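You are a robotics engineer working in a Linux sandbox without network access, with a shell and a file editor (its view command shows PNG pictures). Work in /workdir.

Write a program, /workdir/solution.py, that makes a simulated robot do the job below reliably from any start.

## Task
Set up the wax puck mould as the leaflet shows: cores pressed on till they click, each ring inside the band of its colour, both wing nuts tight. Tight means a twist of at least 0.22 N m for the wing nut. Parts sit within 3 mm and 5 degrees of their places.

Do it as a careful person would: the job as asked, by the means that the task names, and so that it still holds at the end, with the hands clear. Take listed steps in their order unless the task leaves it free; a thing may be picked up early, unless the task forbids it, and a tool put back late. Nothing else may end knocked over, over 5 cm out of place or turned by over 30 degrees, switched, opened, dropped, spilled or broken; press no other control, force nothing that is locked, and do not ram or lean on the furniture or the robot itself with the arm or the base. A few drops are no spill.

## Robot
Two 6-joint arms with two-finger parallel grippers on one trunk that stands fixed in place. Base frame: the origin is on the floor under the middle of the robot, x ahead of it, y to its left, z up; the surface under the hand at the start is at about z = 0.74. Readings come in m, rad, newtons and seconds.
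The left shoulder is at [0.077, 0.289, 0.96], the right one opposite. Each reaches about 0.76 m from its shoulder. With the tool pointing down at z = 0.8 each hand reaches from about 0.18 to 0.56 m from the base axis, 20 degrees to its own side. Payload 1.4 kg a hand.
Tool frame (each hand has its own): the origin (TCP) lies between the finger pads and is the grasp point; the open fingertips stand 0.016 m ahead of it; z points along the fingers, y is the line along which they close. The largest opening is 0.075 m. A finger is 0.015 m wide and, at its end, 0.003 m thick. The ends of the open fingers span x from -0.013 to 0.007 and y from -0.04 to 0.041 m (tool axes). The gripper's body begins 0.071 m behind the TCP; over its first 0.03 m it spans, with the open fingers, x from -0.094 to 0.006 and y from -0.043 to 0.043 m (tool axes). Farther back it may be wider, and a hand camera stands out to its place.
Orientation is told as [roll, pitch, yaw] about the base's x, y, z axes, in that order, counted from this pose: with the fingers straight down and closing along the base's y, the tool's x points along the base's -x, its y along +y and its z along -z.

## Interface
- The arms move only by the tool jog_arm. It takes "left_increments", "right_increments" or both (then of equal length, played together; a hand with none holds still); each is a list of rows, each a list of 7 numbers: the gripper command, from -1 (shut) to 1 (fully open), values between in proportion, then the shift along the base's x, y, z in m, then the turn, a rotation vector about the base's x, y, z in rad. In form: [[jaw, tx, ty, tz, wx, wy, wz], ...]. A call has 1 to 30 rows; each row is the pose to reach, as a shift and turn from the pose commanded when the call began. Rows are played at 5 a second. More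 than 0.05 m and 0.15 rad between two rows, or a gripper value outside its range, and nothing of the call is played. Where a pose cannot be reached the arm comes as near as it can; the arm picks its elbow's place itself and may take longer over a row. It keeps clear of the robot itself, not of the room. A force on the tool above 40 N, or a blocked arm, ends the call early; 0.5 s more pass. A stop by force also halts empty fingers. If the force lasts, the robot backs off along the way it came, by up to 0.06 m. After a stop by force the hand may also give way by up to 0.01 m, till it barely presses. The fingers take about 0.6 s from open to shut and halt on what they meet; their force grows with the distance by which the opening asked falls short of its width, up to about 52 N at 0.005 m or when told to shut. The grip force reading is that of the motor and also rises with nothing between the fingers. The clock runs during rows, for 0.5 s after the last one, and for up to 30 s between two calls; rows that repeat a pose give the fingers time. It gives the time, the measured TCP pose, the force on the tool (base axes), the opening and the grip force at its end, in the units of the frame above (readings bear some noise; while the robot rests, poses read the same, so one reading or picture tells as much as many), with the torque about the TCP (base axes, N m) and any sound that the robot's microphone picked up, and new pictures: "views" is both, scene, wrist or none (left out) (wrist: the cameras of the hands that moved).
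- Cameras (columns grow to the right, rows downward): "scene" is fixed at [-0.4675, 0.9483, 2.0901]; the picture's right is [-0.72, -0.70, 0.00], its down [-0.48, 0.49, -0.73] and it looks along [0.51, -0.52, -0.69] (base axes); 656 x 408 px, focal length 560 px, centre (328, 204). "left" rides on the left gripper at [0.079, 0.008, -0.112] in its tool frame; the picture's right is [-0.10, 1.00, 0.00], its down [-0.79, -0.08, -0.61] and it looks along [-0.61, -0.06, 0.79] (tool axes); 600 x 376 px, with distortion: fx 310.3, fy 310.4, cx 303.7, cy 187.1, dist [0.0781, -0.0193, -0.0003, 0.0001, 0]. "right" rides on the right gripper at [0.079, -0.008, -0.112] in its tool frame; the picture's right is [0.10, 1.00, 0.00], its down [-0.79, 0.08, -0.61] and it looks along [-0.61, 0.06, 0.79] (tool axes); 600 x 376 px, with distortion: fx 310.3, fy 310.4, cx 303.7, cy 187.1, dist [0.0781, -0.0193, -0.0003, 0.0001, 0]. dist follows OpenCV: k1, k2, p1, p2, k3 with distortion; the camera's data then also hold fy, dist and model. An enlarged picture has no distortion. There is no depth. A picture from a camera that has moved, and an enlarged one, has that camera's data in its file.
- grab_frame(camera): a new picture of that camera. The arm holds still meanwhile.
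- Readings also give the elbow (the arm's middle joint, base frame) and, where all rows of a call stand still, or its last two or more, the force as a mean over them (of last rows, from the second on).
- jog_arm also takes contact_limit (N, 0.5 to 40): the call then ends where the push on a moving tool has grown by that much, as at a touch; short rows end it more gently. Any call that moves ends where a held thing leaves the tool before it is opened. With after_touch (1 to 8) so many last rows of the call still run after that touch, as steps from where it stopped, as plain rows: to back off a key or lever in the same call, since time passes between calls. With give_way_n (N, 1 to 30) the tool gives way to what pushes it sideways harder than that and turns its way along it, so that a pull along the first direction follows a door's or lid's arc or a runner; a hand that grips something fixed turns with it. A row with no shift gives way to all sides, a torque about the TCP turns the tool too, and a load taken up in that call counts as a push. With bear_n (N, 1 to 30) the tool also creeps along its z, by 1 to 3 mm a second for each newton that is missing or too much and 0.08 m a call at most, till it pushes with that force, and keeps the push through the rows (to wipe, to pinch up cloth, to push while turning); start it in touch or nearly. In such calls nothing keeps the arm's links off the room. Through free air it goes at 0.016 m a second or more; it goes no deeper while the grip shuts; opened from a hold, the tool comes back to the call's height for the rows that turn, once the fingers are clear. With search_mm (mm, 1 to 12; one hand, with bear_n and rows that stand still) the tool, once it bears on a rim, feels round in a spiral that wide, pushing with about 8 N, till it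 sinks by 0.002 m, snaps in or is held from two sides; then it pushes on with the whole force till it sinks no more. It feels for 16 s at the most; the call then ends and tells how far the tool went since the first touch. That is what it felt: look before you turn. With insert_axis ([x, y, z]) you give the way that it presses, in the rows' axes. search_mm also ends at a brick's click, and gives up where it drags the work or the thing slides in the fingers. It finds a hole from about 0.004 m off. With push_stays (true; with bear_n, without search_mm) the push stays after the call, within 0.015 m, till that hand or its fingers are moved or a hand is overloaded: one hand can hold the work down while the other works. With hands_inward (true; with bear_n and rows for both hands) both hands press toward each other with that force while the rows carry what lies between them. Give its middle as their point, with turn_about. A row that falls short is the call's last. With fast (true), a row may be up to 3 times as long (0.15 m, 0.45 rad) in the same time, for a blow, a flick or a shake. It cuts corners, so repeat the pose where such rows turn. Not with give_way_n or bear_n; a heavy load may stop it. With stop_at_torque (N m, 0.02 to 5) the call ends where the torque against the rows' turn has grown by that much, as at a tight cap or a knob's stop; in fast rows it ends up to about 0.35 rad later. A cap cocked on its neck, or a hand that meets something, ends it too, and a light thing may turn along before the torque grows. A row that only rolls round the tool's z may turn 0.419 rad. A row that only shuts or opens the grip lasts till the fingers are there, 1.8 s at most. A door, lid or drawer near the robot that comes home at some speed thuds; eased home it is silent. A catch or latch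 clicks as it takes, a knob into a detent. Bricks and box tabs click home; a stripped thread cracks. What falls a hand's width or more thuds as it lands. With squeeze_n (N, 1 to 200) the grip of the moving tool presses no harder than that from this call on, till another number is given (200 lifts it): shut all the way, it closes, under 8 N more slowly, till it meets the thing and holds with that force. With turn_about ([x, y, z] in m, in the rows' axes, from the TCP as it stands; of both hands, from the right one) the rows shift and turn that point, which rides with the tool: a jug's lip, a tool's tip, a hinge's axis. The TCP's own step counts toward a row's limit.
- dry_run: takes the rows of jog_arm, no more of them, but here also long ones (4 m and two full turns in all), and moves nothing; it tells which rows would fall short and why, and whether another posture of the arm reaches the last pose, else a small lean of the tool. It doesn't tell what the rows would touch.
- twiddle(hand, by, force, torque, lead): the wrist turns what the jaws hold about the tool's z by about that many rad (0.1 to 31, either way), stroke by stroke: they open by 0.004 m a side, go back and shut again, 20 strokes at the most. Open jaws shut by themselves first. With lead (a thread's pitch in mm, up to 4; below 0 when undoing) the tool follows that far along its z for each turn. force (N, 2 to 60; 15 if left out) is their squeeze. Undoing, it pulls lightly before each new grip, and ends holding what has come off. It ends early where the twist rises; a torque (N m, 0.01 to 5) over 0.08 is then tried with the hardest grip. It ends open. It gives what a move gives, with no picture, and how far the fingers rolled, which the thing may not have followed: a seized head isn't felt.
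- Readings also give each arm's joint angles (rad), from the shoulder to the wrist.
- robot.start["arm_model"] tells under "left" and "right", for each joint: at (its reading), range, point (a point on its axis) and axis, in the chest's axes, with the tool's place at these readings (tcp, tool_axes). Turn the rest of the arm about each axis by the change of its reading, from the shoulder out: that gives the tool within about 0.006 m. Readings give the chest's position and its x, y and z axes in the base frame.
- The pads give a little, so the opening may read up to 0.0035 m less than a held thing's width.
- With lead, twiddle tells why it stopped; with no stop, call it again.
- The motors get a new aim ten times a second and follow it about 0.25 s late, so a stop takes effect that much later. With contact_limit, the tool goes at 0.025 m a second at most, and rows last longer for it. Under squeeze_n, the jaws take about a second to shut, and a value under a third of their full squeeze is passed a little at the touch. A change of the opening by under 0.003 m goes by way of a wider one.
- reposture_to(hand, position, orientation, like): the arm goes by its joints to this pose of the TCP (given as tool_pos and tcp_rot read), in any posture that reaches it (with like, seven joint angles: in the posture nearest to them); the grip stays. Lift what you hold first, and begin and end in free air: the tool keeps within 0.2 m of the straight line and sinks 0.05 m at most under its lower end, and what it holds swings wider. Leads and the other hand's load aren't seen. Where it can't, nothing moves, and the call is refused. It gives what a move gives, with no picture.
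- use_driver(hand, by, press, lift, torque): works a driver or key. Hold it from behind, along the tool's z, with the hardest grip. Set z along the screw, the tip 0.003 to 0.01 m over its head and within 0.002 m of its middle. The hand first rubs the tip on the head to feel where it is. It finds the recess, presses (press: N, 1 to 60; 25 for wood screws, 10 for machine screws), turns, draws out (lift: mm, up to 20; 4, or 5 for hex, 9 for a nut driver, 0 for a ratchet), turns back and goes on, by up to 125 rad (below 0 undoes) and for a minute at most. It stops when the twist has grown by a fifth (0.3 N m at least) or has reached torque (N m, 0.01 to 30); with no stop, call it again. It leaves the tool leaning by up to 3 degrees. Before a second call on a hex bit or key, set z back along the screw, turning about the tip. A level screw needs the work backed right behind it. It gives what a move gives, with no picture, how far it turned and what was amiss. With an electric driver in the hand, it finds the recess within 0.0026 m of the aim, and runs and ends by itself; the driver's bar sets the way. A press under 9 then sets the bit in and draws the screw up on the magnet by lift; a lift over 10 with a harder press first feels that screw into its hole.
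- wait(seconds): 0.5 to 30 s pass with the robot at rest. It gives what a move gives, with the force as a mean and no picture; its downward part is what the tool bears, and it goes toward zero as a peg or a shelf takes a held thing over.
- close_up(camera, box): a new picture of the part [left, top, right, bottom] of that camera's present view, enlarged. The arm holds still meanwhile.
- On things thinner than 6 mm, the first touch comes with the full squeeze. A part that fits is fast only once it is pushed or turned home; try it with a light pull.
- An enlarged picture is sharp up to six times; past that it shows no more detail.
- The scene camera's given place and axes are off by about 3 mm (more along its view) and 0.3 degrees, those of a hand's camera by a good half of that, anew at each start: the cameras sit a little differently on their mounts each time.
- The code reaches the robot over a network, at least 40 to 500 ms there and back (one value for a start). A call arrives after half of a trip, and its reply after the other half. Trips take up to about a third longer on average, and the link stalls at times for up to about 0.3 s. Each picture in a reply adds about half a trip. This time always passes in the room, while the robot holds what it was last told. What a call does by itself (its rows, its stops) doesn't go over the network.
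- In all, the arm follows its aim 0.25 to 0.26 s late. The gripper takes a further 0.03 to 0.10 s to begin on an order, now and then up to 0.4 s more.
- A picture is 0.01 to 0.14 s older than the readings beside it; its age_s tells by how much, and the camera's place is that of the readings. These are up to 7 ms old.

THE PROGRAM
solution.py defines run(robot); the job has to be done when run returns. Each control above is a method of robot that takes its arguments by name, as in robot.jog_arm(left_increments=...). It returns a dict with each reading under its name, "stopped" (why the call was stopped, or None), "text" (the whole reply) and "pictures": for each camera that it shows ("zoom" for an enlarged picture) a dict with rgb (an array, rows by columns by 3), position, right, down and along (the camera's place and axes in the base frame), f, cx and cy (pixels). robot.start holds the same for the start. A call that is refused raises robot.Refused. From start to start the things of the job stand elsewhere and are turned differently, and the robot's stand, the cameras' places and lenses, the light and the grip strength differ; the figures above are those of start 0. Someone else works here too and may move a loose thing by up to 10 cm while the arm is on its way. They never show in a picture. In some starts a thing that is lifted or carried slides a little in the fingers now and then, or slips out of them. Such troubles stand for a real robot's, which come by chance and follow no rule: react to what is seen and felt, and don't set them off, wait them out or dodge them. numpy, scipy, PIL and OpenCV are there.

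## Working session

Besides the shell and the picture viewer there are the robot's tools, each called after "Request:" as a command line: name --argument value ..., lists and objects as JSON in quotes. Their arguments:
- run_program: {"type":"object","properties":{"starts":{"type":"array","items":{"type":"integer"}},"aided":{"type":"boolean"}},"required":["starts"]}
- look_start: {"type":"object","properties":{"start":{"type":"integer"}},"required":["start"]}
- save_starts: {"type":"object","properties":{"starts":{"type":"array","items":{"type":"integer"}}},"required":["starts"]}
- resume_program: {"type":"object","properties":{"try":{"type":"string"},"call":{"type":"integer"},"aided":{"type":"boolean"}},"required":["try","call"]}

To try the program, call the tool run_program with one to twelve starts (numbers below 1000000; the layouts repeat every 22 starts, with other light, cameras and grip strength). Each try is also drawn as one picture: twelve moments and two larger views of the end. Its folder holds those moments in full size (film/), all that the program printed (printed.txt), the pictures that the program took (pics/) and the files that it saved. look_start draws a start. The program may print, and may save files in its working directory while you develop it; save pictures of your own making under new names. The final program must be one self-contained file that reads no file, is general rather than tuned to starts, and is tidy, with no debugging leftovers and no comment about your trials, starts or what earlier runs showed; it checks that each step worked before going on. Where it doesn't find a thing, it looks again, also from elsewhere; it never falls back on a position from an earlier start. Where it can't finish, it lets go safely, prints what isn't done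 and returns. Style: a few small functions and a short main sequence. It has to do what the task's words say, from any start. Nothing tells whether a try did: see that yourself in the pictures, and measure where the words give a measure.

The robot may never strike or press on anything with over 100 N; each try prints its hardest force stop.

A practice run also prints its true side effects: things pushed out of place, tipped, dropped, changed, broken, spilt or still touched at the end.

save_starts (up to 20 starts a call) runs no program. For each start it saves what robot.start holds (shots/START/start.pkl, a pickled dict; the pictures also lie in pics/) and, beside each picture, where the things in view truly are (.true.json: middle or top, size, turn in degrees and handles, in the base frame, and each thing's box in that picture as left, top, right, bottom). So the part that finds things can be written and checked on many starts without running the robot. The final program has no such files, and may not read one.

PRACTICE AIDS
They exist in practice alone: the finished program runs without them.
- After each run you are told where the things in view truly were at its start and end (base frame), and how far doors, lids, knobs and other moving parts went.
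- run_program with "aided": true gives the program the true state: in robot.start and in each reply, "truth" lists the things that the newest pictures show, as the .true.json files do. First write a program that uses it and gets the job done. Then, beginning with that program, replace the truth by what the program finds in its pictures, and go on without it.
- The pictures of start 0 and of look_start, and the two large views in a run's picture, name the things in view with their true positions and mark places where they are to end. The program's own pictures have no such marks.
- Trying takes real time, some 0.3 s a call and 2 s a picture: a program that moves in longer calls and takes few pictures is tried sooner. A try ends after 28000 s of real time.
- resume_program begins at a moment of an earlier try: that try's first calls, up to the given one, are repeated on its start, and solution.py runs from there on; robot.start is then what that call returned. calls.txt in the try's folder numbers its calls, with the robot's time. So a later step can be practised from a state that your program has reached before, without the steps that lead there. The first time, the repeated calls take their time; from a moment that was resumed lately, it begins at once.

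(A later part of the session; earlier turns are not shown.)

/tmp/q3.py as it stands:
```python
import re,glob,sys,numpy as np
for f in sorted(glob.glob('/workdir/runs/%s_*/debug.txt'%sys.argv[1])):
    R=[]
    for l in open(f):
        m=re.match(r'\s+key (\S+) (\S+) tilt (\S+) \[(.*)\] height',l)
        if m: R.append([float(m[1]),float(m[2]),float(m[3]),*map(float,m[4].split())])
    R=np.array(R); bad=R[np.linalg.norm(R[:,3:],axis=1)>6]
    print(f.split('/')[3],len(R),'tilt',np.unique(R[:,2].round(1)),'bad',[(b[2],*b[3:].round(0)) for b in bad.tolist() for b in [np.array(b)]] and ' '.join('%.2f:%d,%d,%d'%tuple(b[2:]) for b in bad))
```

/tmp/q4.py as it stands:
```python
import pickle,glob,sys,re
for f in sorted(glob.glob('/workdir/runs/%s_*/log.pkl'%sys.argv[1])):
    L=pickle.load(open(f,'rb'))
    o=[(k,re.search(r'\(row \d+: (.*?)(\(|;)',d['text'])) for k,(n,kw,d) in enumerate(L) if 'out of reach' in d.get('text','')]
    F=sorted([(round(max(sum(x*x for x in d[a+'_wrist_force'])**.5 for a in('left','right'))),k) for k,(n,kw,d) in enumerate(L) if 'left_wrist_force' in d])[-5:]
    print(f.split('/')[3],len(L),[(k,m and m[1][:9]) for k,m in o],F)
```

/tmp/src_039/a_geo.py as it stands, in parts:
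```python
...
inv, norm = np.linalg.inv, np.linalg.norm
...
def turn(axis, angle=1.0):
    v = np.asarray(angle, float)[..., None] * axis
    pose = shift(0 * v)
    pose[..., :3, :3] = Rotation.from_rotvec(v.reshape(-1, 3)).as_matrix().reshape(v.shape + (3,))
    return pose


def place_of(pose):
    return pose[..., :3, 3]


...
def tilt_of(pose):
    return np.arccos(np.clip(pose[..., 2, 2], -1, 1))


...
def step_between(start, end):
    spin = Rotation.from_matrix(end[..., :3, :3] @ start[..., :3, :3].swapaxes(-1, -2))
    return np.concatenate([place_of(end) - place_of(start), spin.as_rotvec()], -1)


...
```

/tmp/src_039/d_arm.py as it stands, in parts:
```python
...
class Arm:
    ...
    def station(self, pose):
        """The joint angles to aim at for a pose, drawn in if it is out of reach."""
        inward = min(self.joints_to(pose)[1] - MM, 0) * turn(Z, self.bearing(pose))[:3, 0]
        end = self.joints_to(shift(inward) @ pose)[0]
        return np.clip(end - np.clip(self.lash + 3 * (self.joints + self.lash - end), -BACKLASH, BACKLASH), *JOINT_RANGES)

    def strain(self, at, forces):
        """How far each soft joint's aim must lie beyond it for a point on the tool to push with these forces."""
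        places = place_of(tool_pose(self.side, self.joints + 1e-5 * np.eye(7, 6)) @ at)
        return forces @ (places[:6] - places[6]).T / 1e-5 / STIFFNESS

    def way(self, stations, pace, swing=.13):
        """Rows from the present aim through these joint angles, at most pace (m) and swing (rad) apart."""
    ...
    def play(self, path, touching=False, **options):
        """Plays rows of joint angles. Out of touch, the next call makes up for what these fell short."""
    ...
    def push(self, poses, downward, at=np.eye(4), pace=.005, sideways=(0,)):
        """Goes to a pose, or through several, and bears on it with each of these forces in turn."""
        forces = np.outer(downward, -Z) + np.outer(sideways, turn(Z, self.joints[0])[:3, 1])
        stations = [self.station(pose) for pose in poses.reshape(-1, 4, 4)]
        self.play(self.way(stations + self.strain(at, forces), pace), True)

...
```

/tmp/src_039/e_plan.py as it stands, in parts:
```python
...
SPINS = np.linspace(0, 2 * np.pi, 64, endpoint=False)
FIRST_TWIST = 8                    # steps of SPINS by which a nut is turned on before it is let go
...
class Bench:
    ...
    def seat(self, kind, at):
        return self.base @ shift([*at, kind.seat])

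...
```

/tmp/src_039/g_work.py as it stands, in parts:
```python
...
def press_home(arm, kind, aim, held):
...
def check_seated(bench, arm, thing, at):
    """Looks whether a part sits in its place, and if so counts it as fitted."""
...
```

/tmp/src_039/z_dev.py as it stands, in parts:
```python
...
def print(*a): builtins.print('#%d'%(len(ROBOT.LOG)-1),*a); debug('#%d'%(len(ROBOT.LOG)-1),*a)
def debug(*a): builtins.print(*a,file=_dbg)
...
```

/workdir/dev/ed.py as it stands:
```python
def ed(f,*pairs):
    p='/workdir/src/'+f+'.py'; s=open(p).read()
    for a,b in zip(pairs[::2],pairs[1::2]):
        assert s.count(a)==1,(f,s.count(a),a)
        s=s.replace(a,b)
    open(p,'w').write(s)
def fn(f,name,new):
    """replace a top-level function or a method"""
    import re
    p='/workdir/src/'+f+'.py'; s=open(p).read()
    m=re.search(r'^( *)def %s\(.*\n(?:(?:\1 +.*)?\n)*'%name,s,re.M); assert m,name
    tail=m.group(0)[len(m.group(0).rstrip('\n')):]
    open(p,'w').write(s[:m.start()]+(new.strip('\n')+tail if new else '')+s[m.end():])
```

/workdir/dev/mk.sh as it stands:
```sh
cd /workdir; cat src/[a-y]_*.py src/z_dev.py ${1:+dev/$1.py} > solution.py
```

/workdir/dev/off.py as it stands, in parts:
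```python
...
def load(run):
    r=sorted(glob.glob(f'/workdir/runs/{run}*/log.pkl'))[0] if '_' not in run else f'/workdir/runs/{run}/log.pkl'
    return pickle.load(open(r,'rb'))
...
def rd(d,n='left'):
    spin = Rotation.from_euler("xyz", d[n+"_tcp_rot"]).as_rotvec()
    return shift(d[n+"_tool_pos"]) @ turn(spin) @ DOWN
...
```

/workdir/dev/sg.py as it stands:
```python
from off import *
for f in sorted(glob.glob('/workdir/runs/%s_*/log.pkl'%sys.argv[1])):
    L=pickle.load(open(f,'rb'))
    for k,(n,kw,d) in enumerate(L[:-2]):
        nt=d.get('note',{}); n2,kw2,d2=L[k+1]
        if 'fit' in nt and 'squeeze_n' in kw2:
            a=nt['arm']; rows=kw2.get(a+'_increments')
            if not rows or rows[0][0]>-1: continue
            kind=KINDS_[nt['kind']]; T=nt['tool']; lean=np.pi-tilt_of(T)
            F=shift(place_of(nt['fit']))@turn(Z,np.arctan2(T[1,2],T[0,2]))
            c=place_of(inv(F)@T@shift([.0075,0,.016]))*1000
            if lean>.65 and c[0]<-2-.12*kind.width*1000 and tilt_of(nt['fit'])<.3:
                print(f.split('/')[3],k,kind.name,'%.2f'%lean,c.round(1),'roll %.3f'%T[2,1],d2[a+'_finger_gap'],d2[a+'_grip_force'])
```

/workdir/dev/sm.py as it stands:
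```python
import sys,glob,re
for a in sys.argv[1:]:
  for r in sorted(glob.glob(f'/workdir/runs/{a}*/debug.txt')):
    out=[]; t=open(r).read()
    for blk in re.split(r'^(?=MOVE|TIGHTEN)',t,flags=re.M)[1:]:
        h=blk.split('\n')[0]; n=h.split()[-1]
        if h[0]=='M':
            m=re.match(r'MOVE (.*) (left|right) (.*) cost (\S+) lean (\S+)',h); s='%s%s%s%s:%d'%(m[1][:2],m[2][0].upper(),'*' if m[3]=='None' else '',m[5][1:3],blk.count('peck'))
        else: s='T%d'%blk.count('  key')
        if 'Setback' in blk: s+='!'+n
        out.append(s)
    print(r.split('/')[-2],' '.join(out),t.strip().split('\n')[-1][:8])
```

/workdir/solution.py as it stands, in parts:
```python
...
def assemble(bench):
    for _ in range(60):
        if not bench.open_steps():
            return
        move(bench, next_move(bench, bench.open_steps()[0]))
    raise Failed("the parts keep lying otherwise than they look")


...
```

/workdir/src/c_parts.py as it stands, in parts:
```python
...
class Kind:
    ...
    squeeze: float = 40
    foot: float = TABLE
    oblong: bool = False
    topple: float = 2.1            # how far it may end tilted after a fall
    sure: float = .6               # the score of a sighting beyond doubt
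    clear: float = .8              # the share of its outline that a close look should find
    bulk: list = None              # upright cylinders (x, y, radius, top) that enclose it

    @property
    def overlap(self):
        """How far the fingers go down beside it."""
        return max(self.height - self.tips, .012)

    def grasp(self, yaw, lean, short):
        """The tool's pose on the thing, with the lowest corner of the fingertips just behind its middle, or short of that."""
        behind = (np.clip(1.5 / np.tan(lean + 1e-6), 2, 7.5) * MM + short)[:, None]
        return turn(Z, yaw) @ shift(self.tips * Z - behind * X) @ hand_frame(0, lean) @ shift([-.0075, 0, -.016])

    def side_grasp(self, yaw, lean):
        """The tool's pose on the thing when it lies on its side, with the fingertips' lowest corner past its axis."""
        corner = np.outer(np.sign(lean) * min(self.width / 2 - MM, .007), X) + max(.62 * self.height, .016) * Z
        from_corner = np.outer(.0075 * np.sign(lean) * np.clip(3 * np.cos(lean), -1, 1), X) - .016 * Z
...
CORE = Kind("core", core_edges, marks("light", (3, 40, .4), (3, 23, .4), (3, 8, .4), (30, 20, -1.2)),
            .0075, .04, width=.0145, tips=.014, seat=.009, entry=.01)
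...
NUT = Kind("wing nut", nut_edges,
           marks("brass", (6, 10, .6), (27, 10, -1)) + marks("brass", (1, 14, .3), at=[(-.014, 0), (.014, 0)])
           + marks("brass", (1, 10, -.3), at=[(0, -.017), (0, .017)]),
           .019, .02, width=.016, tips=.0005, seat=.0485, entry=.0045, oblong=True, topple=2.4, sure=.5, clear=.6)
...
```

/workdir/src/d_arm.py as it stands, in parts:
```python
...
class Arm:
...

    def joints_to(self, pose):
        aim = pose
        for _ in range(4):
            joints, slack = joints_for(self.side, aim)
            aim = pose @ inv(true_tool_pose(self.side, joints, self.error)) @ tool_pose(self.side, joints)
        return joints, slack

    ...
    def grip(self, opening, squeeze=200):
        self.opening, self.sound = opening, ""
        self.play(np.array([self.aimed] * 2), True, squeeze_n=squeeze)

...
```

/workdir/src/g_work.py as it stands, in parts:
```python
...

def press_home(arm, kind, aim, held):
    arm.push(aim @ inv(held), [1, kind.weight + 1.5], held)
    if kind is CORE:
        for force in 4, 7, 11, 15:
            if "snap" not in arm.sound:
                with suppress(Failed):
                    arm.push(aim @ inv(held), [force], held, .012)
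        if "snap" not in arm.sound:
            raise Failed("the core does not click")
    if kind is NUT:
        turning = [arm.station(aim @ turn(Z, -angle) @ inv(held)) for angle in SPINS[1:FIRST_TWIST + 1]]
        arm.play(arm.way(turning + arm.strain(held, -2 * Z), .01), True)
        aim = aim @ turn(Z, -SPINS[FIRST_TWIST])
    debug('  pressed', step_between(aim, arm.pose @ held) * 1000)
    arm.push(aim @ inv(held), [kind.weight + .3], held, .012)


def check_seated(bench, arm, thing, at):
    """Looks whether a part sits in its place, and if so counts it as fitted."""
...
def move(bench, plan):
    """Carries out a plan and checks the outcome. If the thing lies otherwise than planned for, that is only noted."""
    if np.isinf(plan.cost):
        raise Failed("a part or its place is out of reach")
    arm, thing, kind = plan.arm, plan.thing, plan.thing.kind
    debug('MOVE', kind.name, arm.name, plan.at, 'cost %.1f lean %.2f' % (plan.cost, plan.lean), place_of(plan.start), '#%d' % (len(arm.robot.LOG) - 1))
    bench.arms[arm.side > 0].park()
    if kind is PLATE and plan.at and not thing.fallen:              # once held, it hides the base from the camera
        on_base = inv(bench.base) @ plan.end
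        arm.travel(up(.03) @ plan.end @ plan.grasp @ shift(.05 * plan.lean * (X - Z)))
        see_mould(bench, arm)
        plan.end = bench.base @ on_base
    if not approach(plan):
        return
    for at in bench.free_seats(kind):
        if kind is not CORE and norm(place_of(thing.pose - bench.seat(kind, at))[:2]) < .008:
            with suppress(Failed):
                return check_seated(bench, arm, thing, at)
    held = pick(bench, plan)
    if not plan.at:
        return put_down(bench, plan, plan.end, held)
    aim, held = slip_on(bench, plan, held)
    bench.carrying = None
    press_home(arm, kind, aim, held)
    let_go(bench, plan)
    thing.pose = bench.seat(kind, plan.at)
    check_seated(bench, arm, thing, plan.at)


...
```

```bash
cd /workdir/dev; python3 sm.py 039; python3 /tmp/q3.py 039 | grep -v "bad \[\]"; python3 /tmp/q4.py 039 | awk '{print $1,$3,$(NF-1),$NF}' | tr '\n' ';'; echo; grep -h -B4 "left the tool$" ../runs/039*/debug.txt | cut -c1-90; python3 sg.py 039
```

```text
039_start221 diL.6:0!#54 diL.4:2 diL.6:1 diL.4:1 diL.2:1 coL.6:1 coR.7:4 coL.4:1 coL.2:1 orL.4:6 orL.5:3 teL.6:4 teL.2:2 clR.8:1 waL.7:2 waL.2:1 wiR.9:1 wiL.7:1 T14 T13 T1 cpu 154 
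039_start222 diL.3:1 diL.2:1 diL.0:1 diL.0:1 coL.7:1 coR.7:4 coL.4:2 coL.0:1 orL.7:9 orL.5:4 teL.2:3 teL.0:2 clR.6:1 waL.2:1 waL.0:1 wiR.4:2 wiL.2:1 T13 T13 T0 cpu 113 
039_start223 diL.4:1 diR.4:1 diL.3:2 diR.2:1 coR.2:1 coR.3:2 coR.0:1 coR.0:1 orL.8:2 orL.5:2 teL.7:1 teL.3:2 clR.7:2 waR.4:1 waR.0:1 wiR.4:4 wiR.1:1 T14 T13 T0 cpu 107 
039_start224 diR.4:2 diR.2:2 diR.2:1 diR.0:1 coR.6:1 coR.0:1 coR.2:5 coR.0:1 orR.7:0!#246 orR.7:3 orR.1:1 teL.7:1 teR.4:2 clR.5:4 waR.0:1 waR.1:0!#426 waR.1:1 wiR.1:1 wiR.0:1 T13 T13 T0 cpu 138 
039_start227 diR.5:1 diL.3:1 diL.2:1 diL.0:1 coR.6:1 coR.4:3 coR.4:2 coR.0:1 orL.5:3 orL.2:3 teL.5:4 teR.2:17 clR.0:2 waR.4:1 waR.0:1 wiR.2:2 wiR.0:2 T13 T13 T0 cpu 132 
039_start228 diL.5:1 diL.4:1 diL.3:1 diL.0:1 coR.5:6 coR.5:1 coL.4:1 coR.3:3 orR.8:1 orL.7:0!#303 orL.7:2 teL.4:1 teL.3:2 clR.7:0!#413 clR.8:1 waL.4:1 waR.3:3 wiR.7:1 wiR.3:3 T13 T13 T0 cpu 141 
039_start229 diL.4:1 diR.4:2 diR.3:1 diR.2:1 coR.7:1 coR.4:3 coR.0:1 coR.0:1 orR.6:3 orL.5:3 teR.7:1 teL.6:2 clR.7:2 waR.5:3 waR.0:1 wiR.2:1 wiR.0:1 T13 T13 T0 cpu 106 
039_start231 diR.9:1 diR.9:1 diL.9:1 diL.7:1 coR.9:1 coR.9:1 coR.5:2 coR.7:1 orR.9:1 orL.7:0!#272 orL.7:1 teL.9:1 teR.6:3 clR.7:1 waL.7:1 waR.7:1 wiL.8:2 wiR.7:1 T13 T14 T1 cpu 135 
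039_start232 waR*.7:0 diL.7:1 diR.7:3 diL.5:1 diR.5:2 coR.4:2 coR.4:1 coR.0:1 coR.1:1 orL.5:3 orR.4:6 teL.7:3 teR.6:1 clR.6:4 waR.4:1 waR.2:1 wiR.5:1 wiR.2:1 T13 T13 T0 cpu 107 
039_start236 diR.5:3 diL.4:2 diL.3:1 diL.0:1 coR.8:1 coR.6:1 coR.2:2 coR.1:1 orR.8:2 orL.6:3 teL.4:1 teR.0:6 clR.3:0!#338 clR.3:1 waL.3:1 waR.3:1 wiL.2:1 wiR.1:1 T13 T13 T0 cpu 120 
039_start240 diL.4:1 diL.4:2 diR.4:1 diL.0:1 coR.1:1 coR.1:1 coR.0:1 coR.0:4 orR.0:1 orL.4:1 teL.6:2 teL.2:3 clR.4:1 waL.4:1 waR.2:1 wiR.7:3 wiR.0:1 T13 T13 T0 cpu 99 3
039_start247 wiR*.7:0 diL.7:1 diL.5:2 diL.4:1 diL.3:1 coL.7:1 coR.5:1 coR.4:2 coR.3:2 orL.7:4 orL.3:1 teL.9:3 teL.5:1 clR.7:0!#370 clR.7:2 waL.4:1 waR.3:0!#475 waR.3:1 wiL.4:6 wiR.3:3 T14 T13 T0 cpu 141 
039_start240 26 tilt [0.  0.1] bad 0.00:-2,-1,-5
039_start221 [] (8, 237)];039_start222 [] (7, 341)];039_start223 [] (5, 436)];039_start224 [] (5, 505)];039_start227 [] (6, 308)];039_start228 [(64, (7, 278)];039_start229 [] (7, 254)];039_start231 [] (7, 600)];039_start232 [] (6, 358)];039_start236 [] (6, 137)];039_start240 [(238, (8, 180)];039_start247 [] (6, 431)];
039_start231 438 washer 0.69 [-5.4  1.9 -1.1] roll -0.003 0.0207 29.2
039_start231 499 wing nut 0.76 [-6.4 -2.  -0.7] roll -0.008 0.0147 36.1
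```

```bash
cd /workdir/dev; grep -B7 "Setback: stopped" ../runs/039*/debug.txt | grep -v "Setback\|seated" | sed 's/..\/runs\/039_start//; s/\/debug.txt//; s/the held thing left.*//' | cut -c1-100; grep -h "heard" ../runs/03[89]*/debug.txt | awk '{print $3,$4}' | sort | uniq -c
```

```text
221-wing nut [(0.57, [0.728, -0.179, 0.74]), (0.45, [0.254, -0.226, 0.739])]
221-MOVE disc left (0.041, -0.04) cost 1.5 lean 0.63 [0.519 0.436 0.76 ] #54
221-  #56 see disc 0.95 [-4.   1.9  2.4 22.2  3.6  1.4]
221-  #60 see disc 0.93 [ 0.1 -1.3 -0.1 21.1  3.6  0.2]
221-  grasp miss [-0.312 -1.773 -0.095]
221-  #62 see disc 0.92 [-1.2  0.2  0.1  2.2  3.1 -0.3]
221-  #63 stopped: stopped in row 7 (left hand): 
--
224-MOVE orange ring right (0.041, 0.04) cost 2.3 lean 0.77 [ 0.646 -0.05   0.739] #246
224-  #248 see orange ring 0.94 [-0.5 -6.4  2.9  4.3 -1.8 -0.5]
224-  #253 see orange ring 0.86 [ 0.3  0.3  0.   3.1 -3.2  1. ]
224-  grasp miss [1.017 0.658 1.063]
224-  #255 see orange ring 0.89 [-0.6  0.4  3.6 -3.6  4.5  0.3]
224-  #256 stopped: stopped in row 7 (right hand): 
--
228-MOVE orange ring left (0.041, 0.04) cost 1.5 lean 0.70 [0.687 0.257 0.741] #303
228-  #306 see orange ring 0.98 [ 1.6 -0.2 -0.3 12.1 -0.5 -2.7]
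228-  #310 see orange ring 0.90 [ 0.4 -1.3 -0.2 12.4 -0.5  0.7]
228-  grasp miss [-0.688 -1.883  1.134]
228-  #312 see orange ring 0.89 [ 1.1  0.   3.5  1.4 -0.3 -0.2]
228-  #314 stopped: stopped in row 3 (left hand): 
--
228-MOVE clamp plate right (0, 0) cost 2.0 lean 0.70 [ 0.694 -0.329  0.741] #413
228-  #416 see mould 0.84 [-0.5 -0.   0.5 -1.3  1.2 -5.5]
228-  #418 see clamp plate 0.77 [  0.7   0.5   0.5 -17.5  -1.7  -3. ]
228-  #422 see clamp plate 0.74 [ -0.5  -0.9   0.9 -17.7  -4.4  -3. ]
228-  grasp miss [-0.525 -2.438  0.96 ]
228-  #424 see clamp plate 0.78 [ 0.6  0.1  0.  -0.6 -3.7  0. ]
228-  #426 stopped: stopped in row 9 (right hand): 
--
236-MOVE clamp plate right (0, 0) cost 0.7 lean 0.35 [ 0.581 -0.334  0.741] #338
236-  #340 see mould 0.71 [ 2.5 -1.7 -0.3  3.7  0.6 -6.1]
236-  #342 see clamp plate 0.72 [ -1.4   1.7   0.9 -14.9  -3.4   6.2]
236-  #346 see clamp plate 0.64 [ -0.3  -0.9   0.3 -14.7  -3.4  -0.5]
236-  grasp miss [1.116 0.364 0.188]
236-  #348 see clamp plate 0.63 [ 0.1 -0.2  0.5  2.4  0.1  2.2]
236-  #350 stopped: stopped in row 1 (right hand): 
--
247-MOVE clamp plate right (0, 0) cost 1.6 lean 0.70 [ 0.678 -0.302  0.74 ] #370
247-  #373 see mould 0.77 [-0.2  0.5 -1.1 -4.4  0.6 -7.3]
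247-  #375 see clamp plate 0.77 [  0.2   1.4   0.6 -11.9  -3.8  -5.5]
247-  #380 see clamp plate 0.77 [ -0.3   0.4   0.4 -10.8  -5.2   2.6]
247-  grasp miss [0.064 0.974 3.368]
247-  #382 see clamp plate 0.79 [ 0.3  0.1  1.3  0.  -2.3 -0.4]
247-  #383 stopped: stopped in row 11 (right hand): 
     17 pop 
    100 snap 
```

```bash
cd /workdir/dev; for f in ../runs/03[89]*/debug.txt; do awk -v f=$(echo $f | cut -d/ -f3) '/MOVE|TIGHTEN/{m=$2" "$3" "$4} /heard pop/{print f, $1, m, "|", substr(p,1,50)} {p=$0}' $f; done; grep -h "heard" ../runs/0[23]*/debug.txt | awk '{print $3,$4,$5}' | sort | uniq -c
```

```text
038_start220 #162 core right (0.041, |   pressed [ 0.848 -0.039 -0.316  4.87   0.582 -3.6
038_start220 #234 core right (-0.041, |   pressed [-0.269  0.649  0.251  3.987  2.508 -3.5
038_start225 #190 core right (0.041, |   pressed [  1.945   1.499  -1.281  -3.084 -10.602
038_start226 #181 core right (0.041, |   pressed [ 0.923 -0.29  -0.572 -4.21  -0.044 -3.5
038_start230 #179 core right (-0.041, |   pressed [ 0.118  0.01  -0.325  2.419  2.353 -3.4
038_start234 #229 core left (0.041, |   pressed [-0.867  0.13  -0.058  1.107 11.559 -3.8
038_start237 #239 core right (0.041, |   pressed [-0.46   3.505 -0.783  5.573 -3.359  8.0
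038_start237 #258 core right (-0.041, |   pressed [-0.865 -0.377 -2.255 -4.202 -0.553  2.5
038_start238 #157 core right (0.041, |   pressed [-0.937  1.304 -0.393 -1.531 -3.313  3.6
038_start241 #192 core right (-0.041, |   pressed [ 0.21   0.235  0.012 -2.566  3.411 -0.0
038_start241 #236 core right (-0.041, |   pressed [ 0.492  0.609 -0.095  3.099  1.42   0.2
039_start221 #239 core right (-0.041, |   pressed [  4.306  -0.222  -1.303  -2.017 -10.297
039_start222 #197 core left (-0.041, |   pressed [-0.915 -1.118 -1.288  2.556 -0.799  4.9
039_start222 #224 core right (-0.041, |   pressed [ 1.845  3.682 -0.452  8.346 -0.569 -2.2
039_start229 #156 core right (0.041, |   pressed [-0.016 -1.127  0.506 -7.238  1.621 -5.6
039_start231 #244 core right (0.041, |   pressed [-0.147  0.679 -0.446  4.689  8.64   2.1
039_start247 #240 core right (0.041, |   pressed [ 1.74   0.68   0.753  6.618 -5.734 -0.5
     38 pop  
    287 snap  
      3 thud  
```

```bash
cd /workdir/dev; cat > /tmp/q13.py <<'E'
import sys; sys.path.insert(0,'/workdir/dev')
from off import *
def seq(run,k,a):
    L=load(run); print(run)
    for j in range(k-4,k+4):
        n,kw,d=L[j]
        if n=='jog_arm':
            r=np.array(kw[a+'_increments'])
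            print(' ',j,len(r),'jaw %.1f'%r[-1,0],'d',(r[-1,1:4]*1000).round(1),np.array(d[a+'_tool_pos'])*1000,d[a+'_wrist_force'],d[a+'_torque'],d.get('heard') or '')
    print([l for l in L[k][2]['text'].split('\n') if 'pop' in l])
seq('038_start220',162,'right'); seq('038_start241',192,'right'); seq('039_start222',197,'left')
E
python3 /tmp/q13.py; grep -h -A1 "heard pop" ../runs/0[23]*/debug.txt | grep -c "heard snap"; grep -h "heard pop" ../runs/0[01]*/debug.txt ../runs/0[01]*/printed.txt 2>/dev/null | wc -l
```

```text
038_start220
  159 6 jaw -1.0 d [ -2.2  -3.8 -18.2] [512.2 -21.3 806.5] [-0.5, -0.2, 0.5] [-0.03, 0.02, 0.01] 
  160 23 jaw -1.0 d [ -7.8  -5.3 -21.1] [512.4 -22.1 792.7] [-0.1, 1.1, 1.4] [-0.02, -0.03, 0.0] 
  161 4 jaw -1.0 d [-0.9  1.4 -6.4] [512.1 -20.9 789.5] [0.8, 0.8, -1.1] [-0.04, 0.04, -0.02] snap
  162 3 jaw -1.0 d [6.1 3.8 8.7] [512.9 -21.5 789.9] [0.3, 0.2, -0.1] [-0.02, 0.03, 0.0] pop
  163 2 jaw -0.3 d [0. 0. 0.] [510.8 -22.5 786.8] [-1.2, -0.3, 0.4] [-0.02, 0.01, 0.0] 
  164 10 jaw -0.3 d [-25.9 -18.1  52. ] [484.9 -40.3 835.6] [0.3, 0.0, -0.7] [-0.02, -0.04, 0.01] 
['heard: pop']
038_start241
  189 8 jaw -1.0 d [ -2.8  -1.9 -26. ] [498.6 -85.9 807.7] [-0.4, -0.4, 0.4] [-0.01, 0.02, 0.03] 
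  190 16 jaw -1.0 d [ -4.8  -3.1 -13.8] [498.3 -85.8 794.6] [0.1, 0.2, 1.4] [0.0, -0.05, 0.02] 
  191 4 jaw -1.0 d [ 0.1 -0.2 -6.5] [498.6 -86.2 793.3] [-2.0, 0.5, 3.5] [0.02, -0.08, -0.02] snap
  192 3 jaw -1.0 d [3.8 1.5 4.7] [499.  -87.1 793.5] [-0.7, -0.1, 1.9] [-0.01, -0.03, -0.04] pop
  193 2 jaw -0.3 d [0. 0. 0.] [499.  -87.5 793.3] [-0.2, -0.3, 0.6] [-0.02, -0.01, 0.02] 
  194 9 jaw -0.3 d [-14.5  -8.5  52.1] [482.5 -96.6 838.7] [1.5, 0.0, -0.4] [0.01, -0.04, -0.03] 
['heard: pop']
039_start222
  193 7 jaw -1.0 d [ -3.   -0.6 -23.5] [525.1  66.8 808.7] [0.4, 0.4, 1.2] [0.0, 0.03, -0.02] 
  194 23 jaw -1.0 d [ -7.5   3.5 -15.3] [524.6  65.6 801. ] [1.2, 0.4, -0.2] [-0.02, -0.02, 0.03] 
  195 4 jaw -1.0 d [ 0.7  1.4 -6.4] [524.9  66.5 796.8] [-1.4, 0.8, 2.5] [-0.05, -0.06, 0.01] 
  196 4 jaw -1.0 d [-13.3   6.6 -15.8] [525.   66.6 795.6] [0.9, -1.0, 4.0] [0.2, 0.17, 0.01] snap
  197 5 jaw -1.0 d [19.4 -9.6 23.7] [525.8  66.9 796.9] [1.1, 0.2, -0.1] [-0.01, -0.02, 0.02] pop
  198 2 jaw -0.3 d [0. 0. 0.] [525.3  67.1 795.7] [0.2, 0.9, -0.1] [0.01, -0.01, 0.02] snap
  199 10 jaw -0.3 d [-25.9  10.7  51.9] [498.5  77.2 842.6] [0.6, 0.4, 0.0] [0.01, -0.01, 0.01] 
['heard: pop']
14
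0
```

```bash
cd /workdir/dev; cat > pp.py <<'E'
from off import *
R=[]
for f in sorted(glob.glob('/workdir/runs/%s_*/log.pkl'%sys.argv[1])):
    L=pickle.load(open(f,'rb')); k=0
    while k<len(L):
        if 'snap' in (L[k][2].get('heard') or ''):
            a='left' if 'left_increments' in L[k][1] else 'right'; j=k
            while j<len(L)-1 and 'squeeze_n' not in L[j][1]: j+=1
            if j>=len(L)-2 or L[j-1][0]!='jog_arm' or L[j-2][0]!='jog_arm': k=j+2; continue
            s=[(L[i][2].get('heard') or '-') for i in range(k,j+2)]
            r=np.array(L[j-1][1][a+'_increments']); T=rd(L[j-2][2],a); F=turn(Z,-np.arctan2(T[1,3]-(.3 if a=='left' else -.3),T[0,3]-.06))[:3,:3]
            R.append((f.split('/')[3][1:3]+f.split('/')[3][9:],k,' '.join(s),np.pi-tilt_of(T),len(r),F@r[-1,1:4]*1000,F@L[j-2][2][a+'_wrist_force'],F@L[j-1][2][a+'_wrist_force'],F@place_of(rd(L[j-1][2],a)-T)*1000,F@place_of(rd(L[j][2],a)-rd(L[j-1][2],a))*1000)); k=j+2
        k+=1
from collections import Counter
print(Counter(r[2] for r in R).most_common())
np.set_printoptions(precision=1)
for pop in 0,1:
    S=[r for r in R if ('pop' in r[2])==pop]
    if S:
        print('pop' if pop else 'ok',len(S),'lean %.2f'%np.mean([r[3] for r in S]))
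        for i,n in (5,'cmd'),(6,'F before'),(7,'F after'),(8,'moved'),(9,'on opening'): print('   ',n,np.mean([r[i] for r in S],0),np.std([r[i] for r in S],0))
E
python3 pp.py '03[3-9]'
```

```text
[('snap - - -', 167), ('snap - - - -', 16), ('snap pop - -', 14), ('snap pop snap -', 13), ('snap - pop -', 8), ('snap - - pop -', 1), ('snap - pop snap -', 1)]
ok 183 lean 0.38
    cmd [6.1 0.  8.8] [5.7 0.5 6.4]
    F before [-0.3  0.1  3. ] [1.4 0.6 1.8]
    F after [-0.4  0.1  0.8] [1.4 0.5 1.2]
    moved [ 0.1 -0.   0.5] [0.4 0.7 0.5]
    on opening [-0.6  0.  -1.2] [0.9 0.5 1.2]
pop 37 lean 0.56
    cmd [ 9.3  0.1 12.4] [ 9.2  0.4 11. ]
    F before [0.4 0.2 2.7] [1.5 0.7 1.8]
    F after [-0.2 -0.   0.8] [1.3 0.4 1. ]
    moved [0.4 0.2 0.8] [0.5 0.8 0.7]
    on opening [-0.9 -0.1 -1.5] [1.2 0.5 1.5]
```

```bash
cd /workdir/dev; python3 - <<'E'
from ed import *
fn('g_work','press_home','''def press_home(arm, kind, aim, held):
    """Presses a held part down to its seat: a core till it clicks, a nut with a first twist."""
    arm.sound = ""
    arm.push(aim @ inv(held), [1, kind.weight + 1.5], held)
    if kind is CORE:                                # it stays pressed till it is let go: the least pull undoes the click
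        for force in 3.5, 5, 7, 11, 15:
            if not arm.clicked:
                with suppress(Failed):
                    arm.push(aim @ inv(held), [force], held, .01)
                arm.push(aim @ inv(held), [1.8], held, .004)
        return
    if kind is NUT:
        turning = [arm.station(aim @ turn(Z, -angle) @ inv(held)) for angle in SPINS[1:FIRST_TWIST + 1]]
        arm.play(arm.way(turning + arm.strain(held, -2 * Z), .01), True)
        aim = aim @ turn(Z, -SPINS[FIRST_TWIST])
    debug('  pressed', step_between(aim, arm.pose @ held) * 1000)
    arm.push(aim @ inv(held), [kind.weight + .3], held, .012)
''')
ed('g_work','    arm.sound = ""\n','',
'''    thing.pose = bench.seat(kind, plan.at)
    check_seated(bench, arm, thing, plan.at)
''','''    thing.pose, thing.fallen = bench.seat(kind, plan.at), True
    if kind is not CORE or arm.clicked:             # a core that isn't fast is taken up again
        check_seated(bench, arm, thing, plan.at)
''')
ed('d_arm','''    def joints_to(self, pose):''','''    @property
    def clicked(self):
        """Whether the last sound since the fingers shut was a click."""
        return self.sound == "snap"

    def joints_to(self, pose):''','''        self.opening, self.sound = opening, ""
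''','''        self.opening, self.sound = opening, self.sound if opening else ""
''')
E
grep -n "fallen" ../src/*.py | cut -c1-170; python3 - <<'E'
import pickle
L=pickle.load(open('/workdir/runs/038_start220/log.pkl','rb')); print(repr(L[161][2]['heard']))
E
```

```text
../src/c_parts.py:168:    fallen: bool = False
../src/c_sight.py:72:def fallen_sightings(view, kind, known):
../src/c_sight.py:93:    return [thing for thing in kept if thing.score > (.12 if thing.kind.radius > .1 else .2 if thing.fallen else .25)]
../src/e_plan.py:166:    """Plans the next move for this kind of part: that of a fallen one, or else the hardest."""
../src/e_plan.py:172:    row, column = max(pairs, key=lambda pair: (things[pair[0]].fallen, direct[pair[0]][pair[1]].cost))
../src/f_find.py:85:    """The loose parts of a kind; after a mishap they may have fallen anywhere."""
../src/f_find.py:92:        found = likeliest(found + [thing for view in views for thing in fallen_sightings(view, kind, known)])
../src/f_find.py:93:    debug(kind.name, [(round(t.score, 2), place_of(t.pose).round(3).tolist(), *[round(tilt_of(t.pose), 2)] * t.fallen) for t in found[:6]])
../src/g_work.py:137:    if kind is PLATE and plan.at and not thing.fallen:              # once held, it hides the base from the camera
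../src/g_work.py:155:    thing.pose, thing.fallen = bench.seat(kind, plan.at), True
'snap'
```

```bash
cd /workdir/dev; python3 - <<'E'
from ed import *
ed('g_work','''    for _ in range(60):''','''    for _ in range(40):''','"the parts keep lying otherwise than they look"','"the parts keep ending up out of their places"')
E
rm -rf /tmp/src_040; cp -r /workdir/src /tmp/src_040; sh mk.sh; python3 -m py_compile ../solution.py; ls ../runs/038_start220; sed -n 161,163p ../runs/038_start220/calls.txt | cut -c1-200
```

```text
calls.txt
debug.txt
film
film.png
log.pkl
pics
printed.txt
solution.py
161 314.2 s jog_arm
162 315.6 s jog_arm
163 317.2 s jog_arm
```

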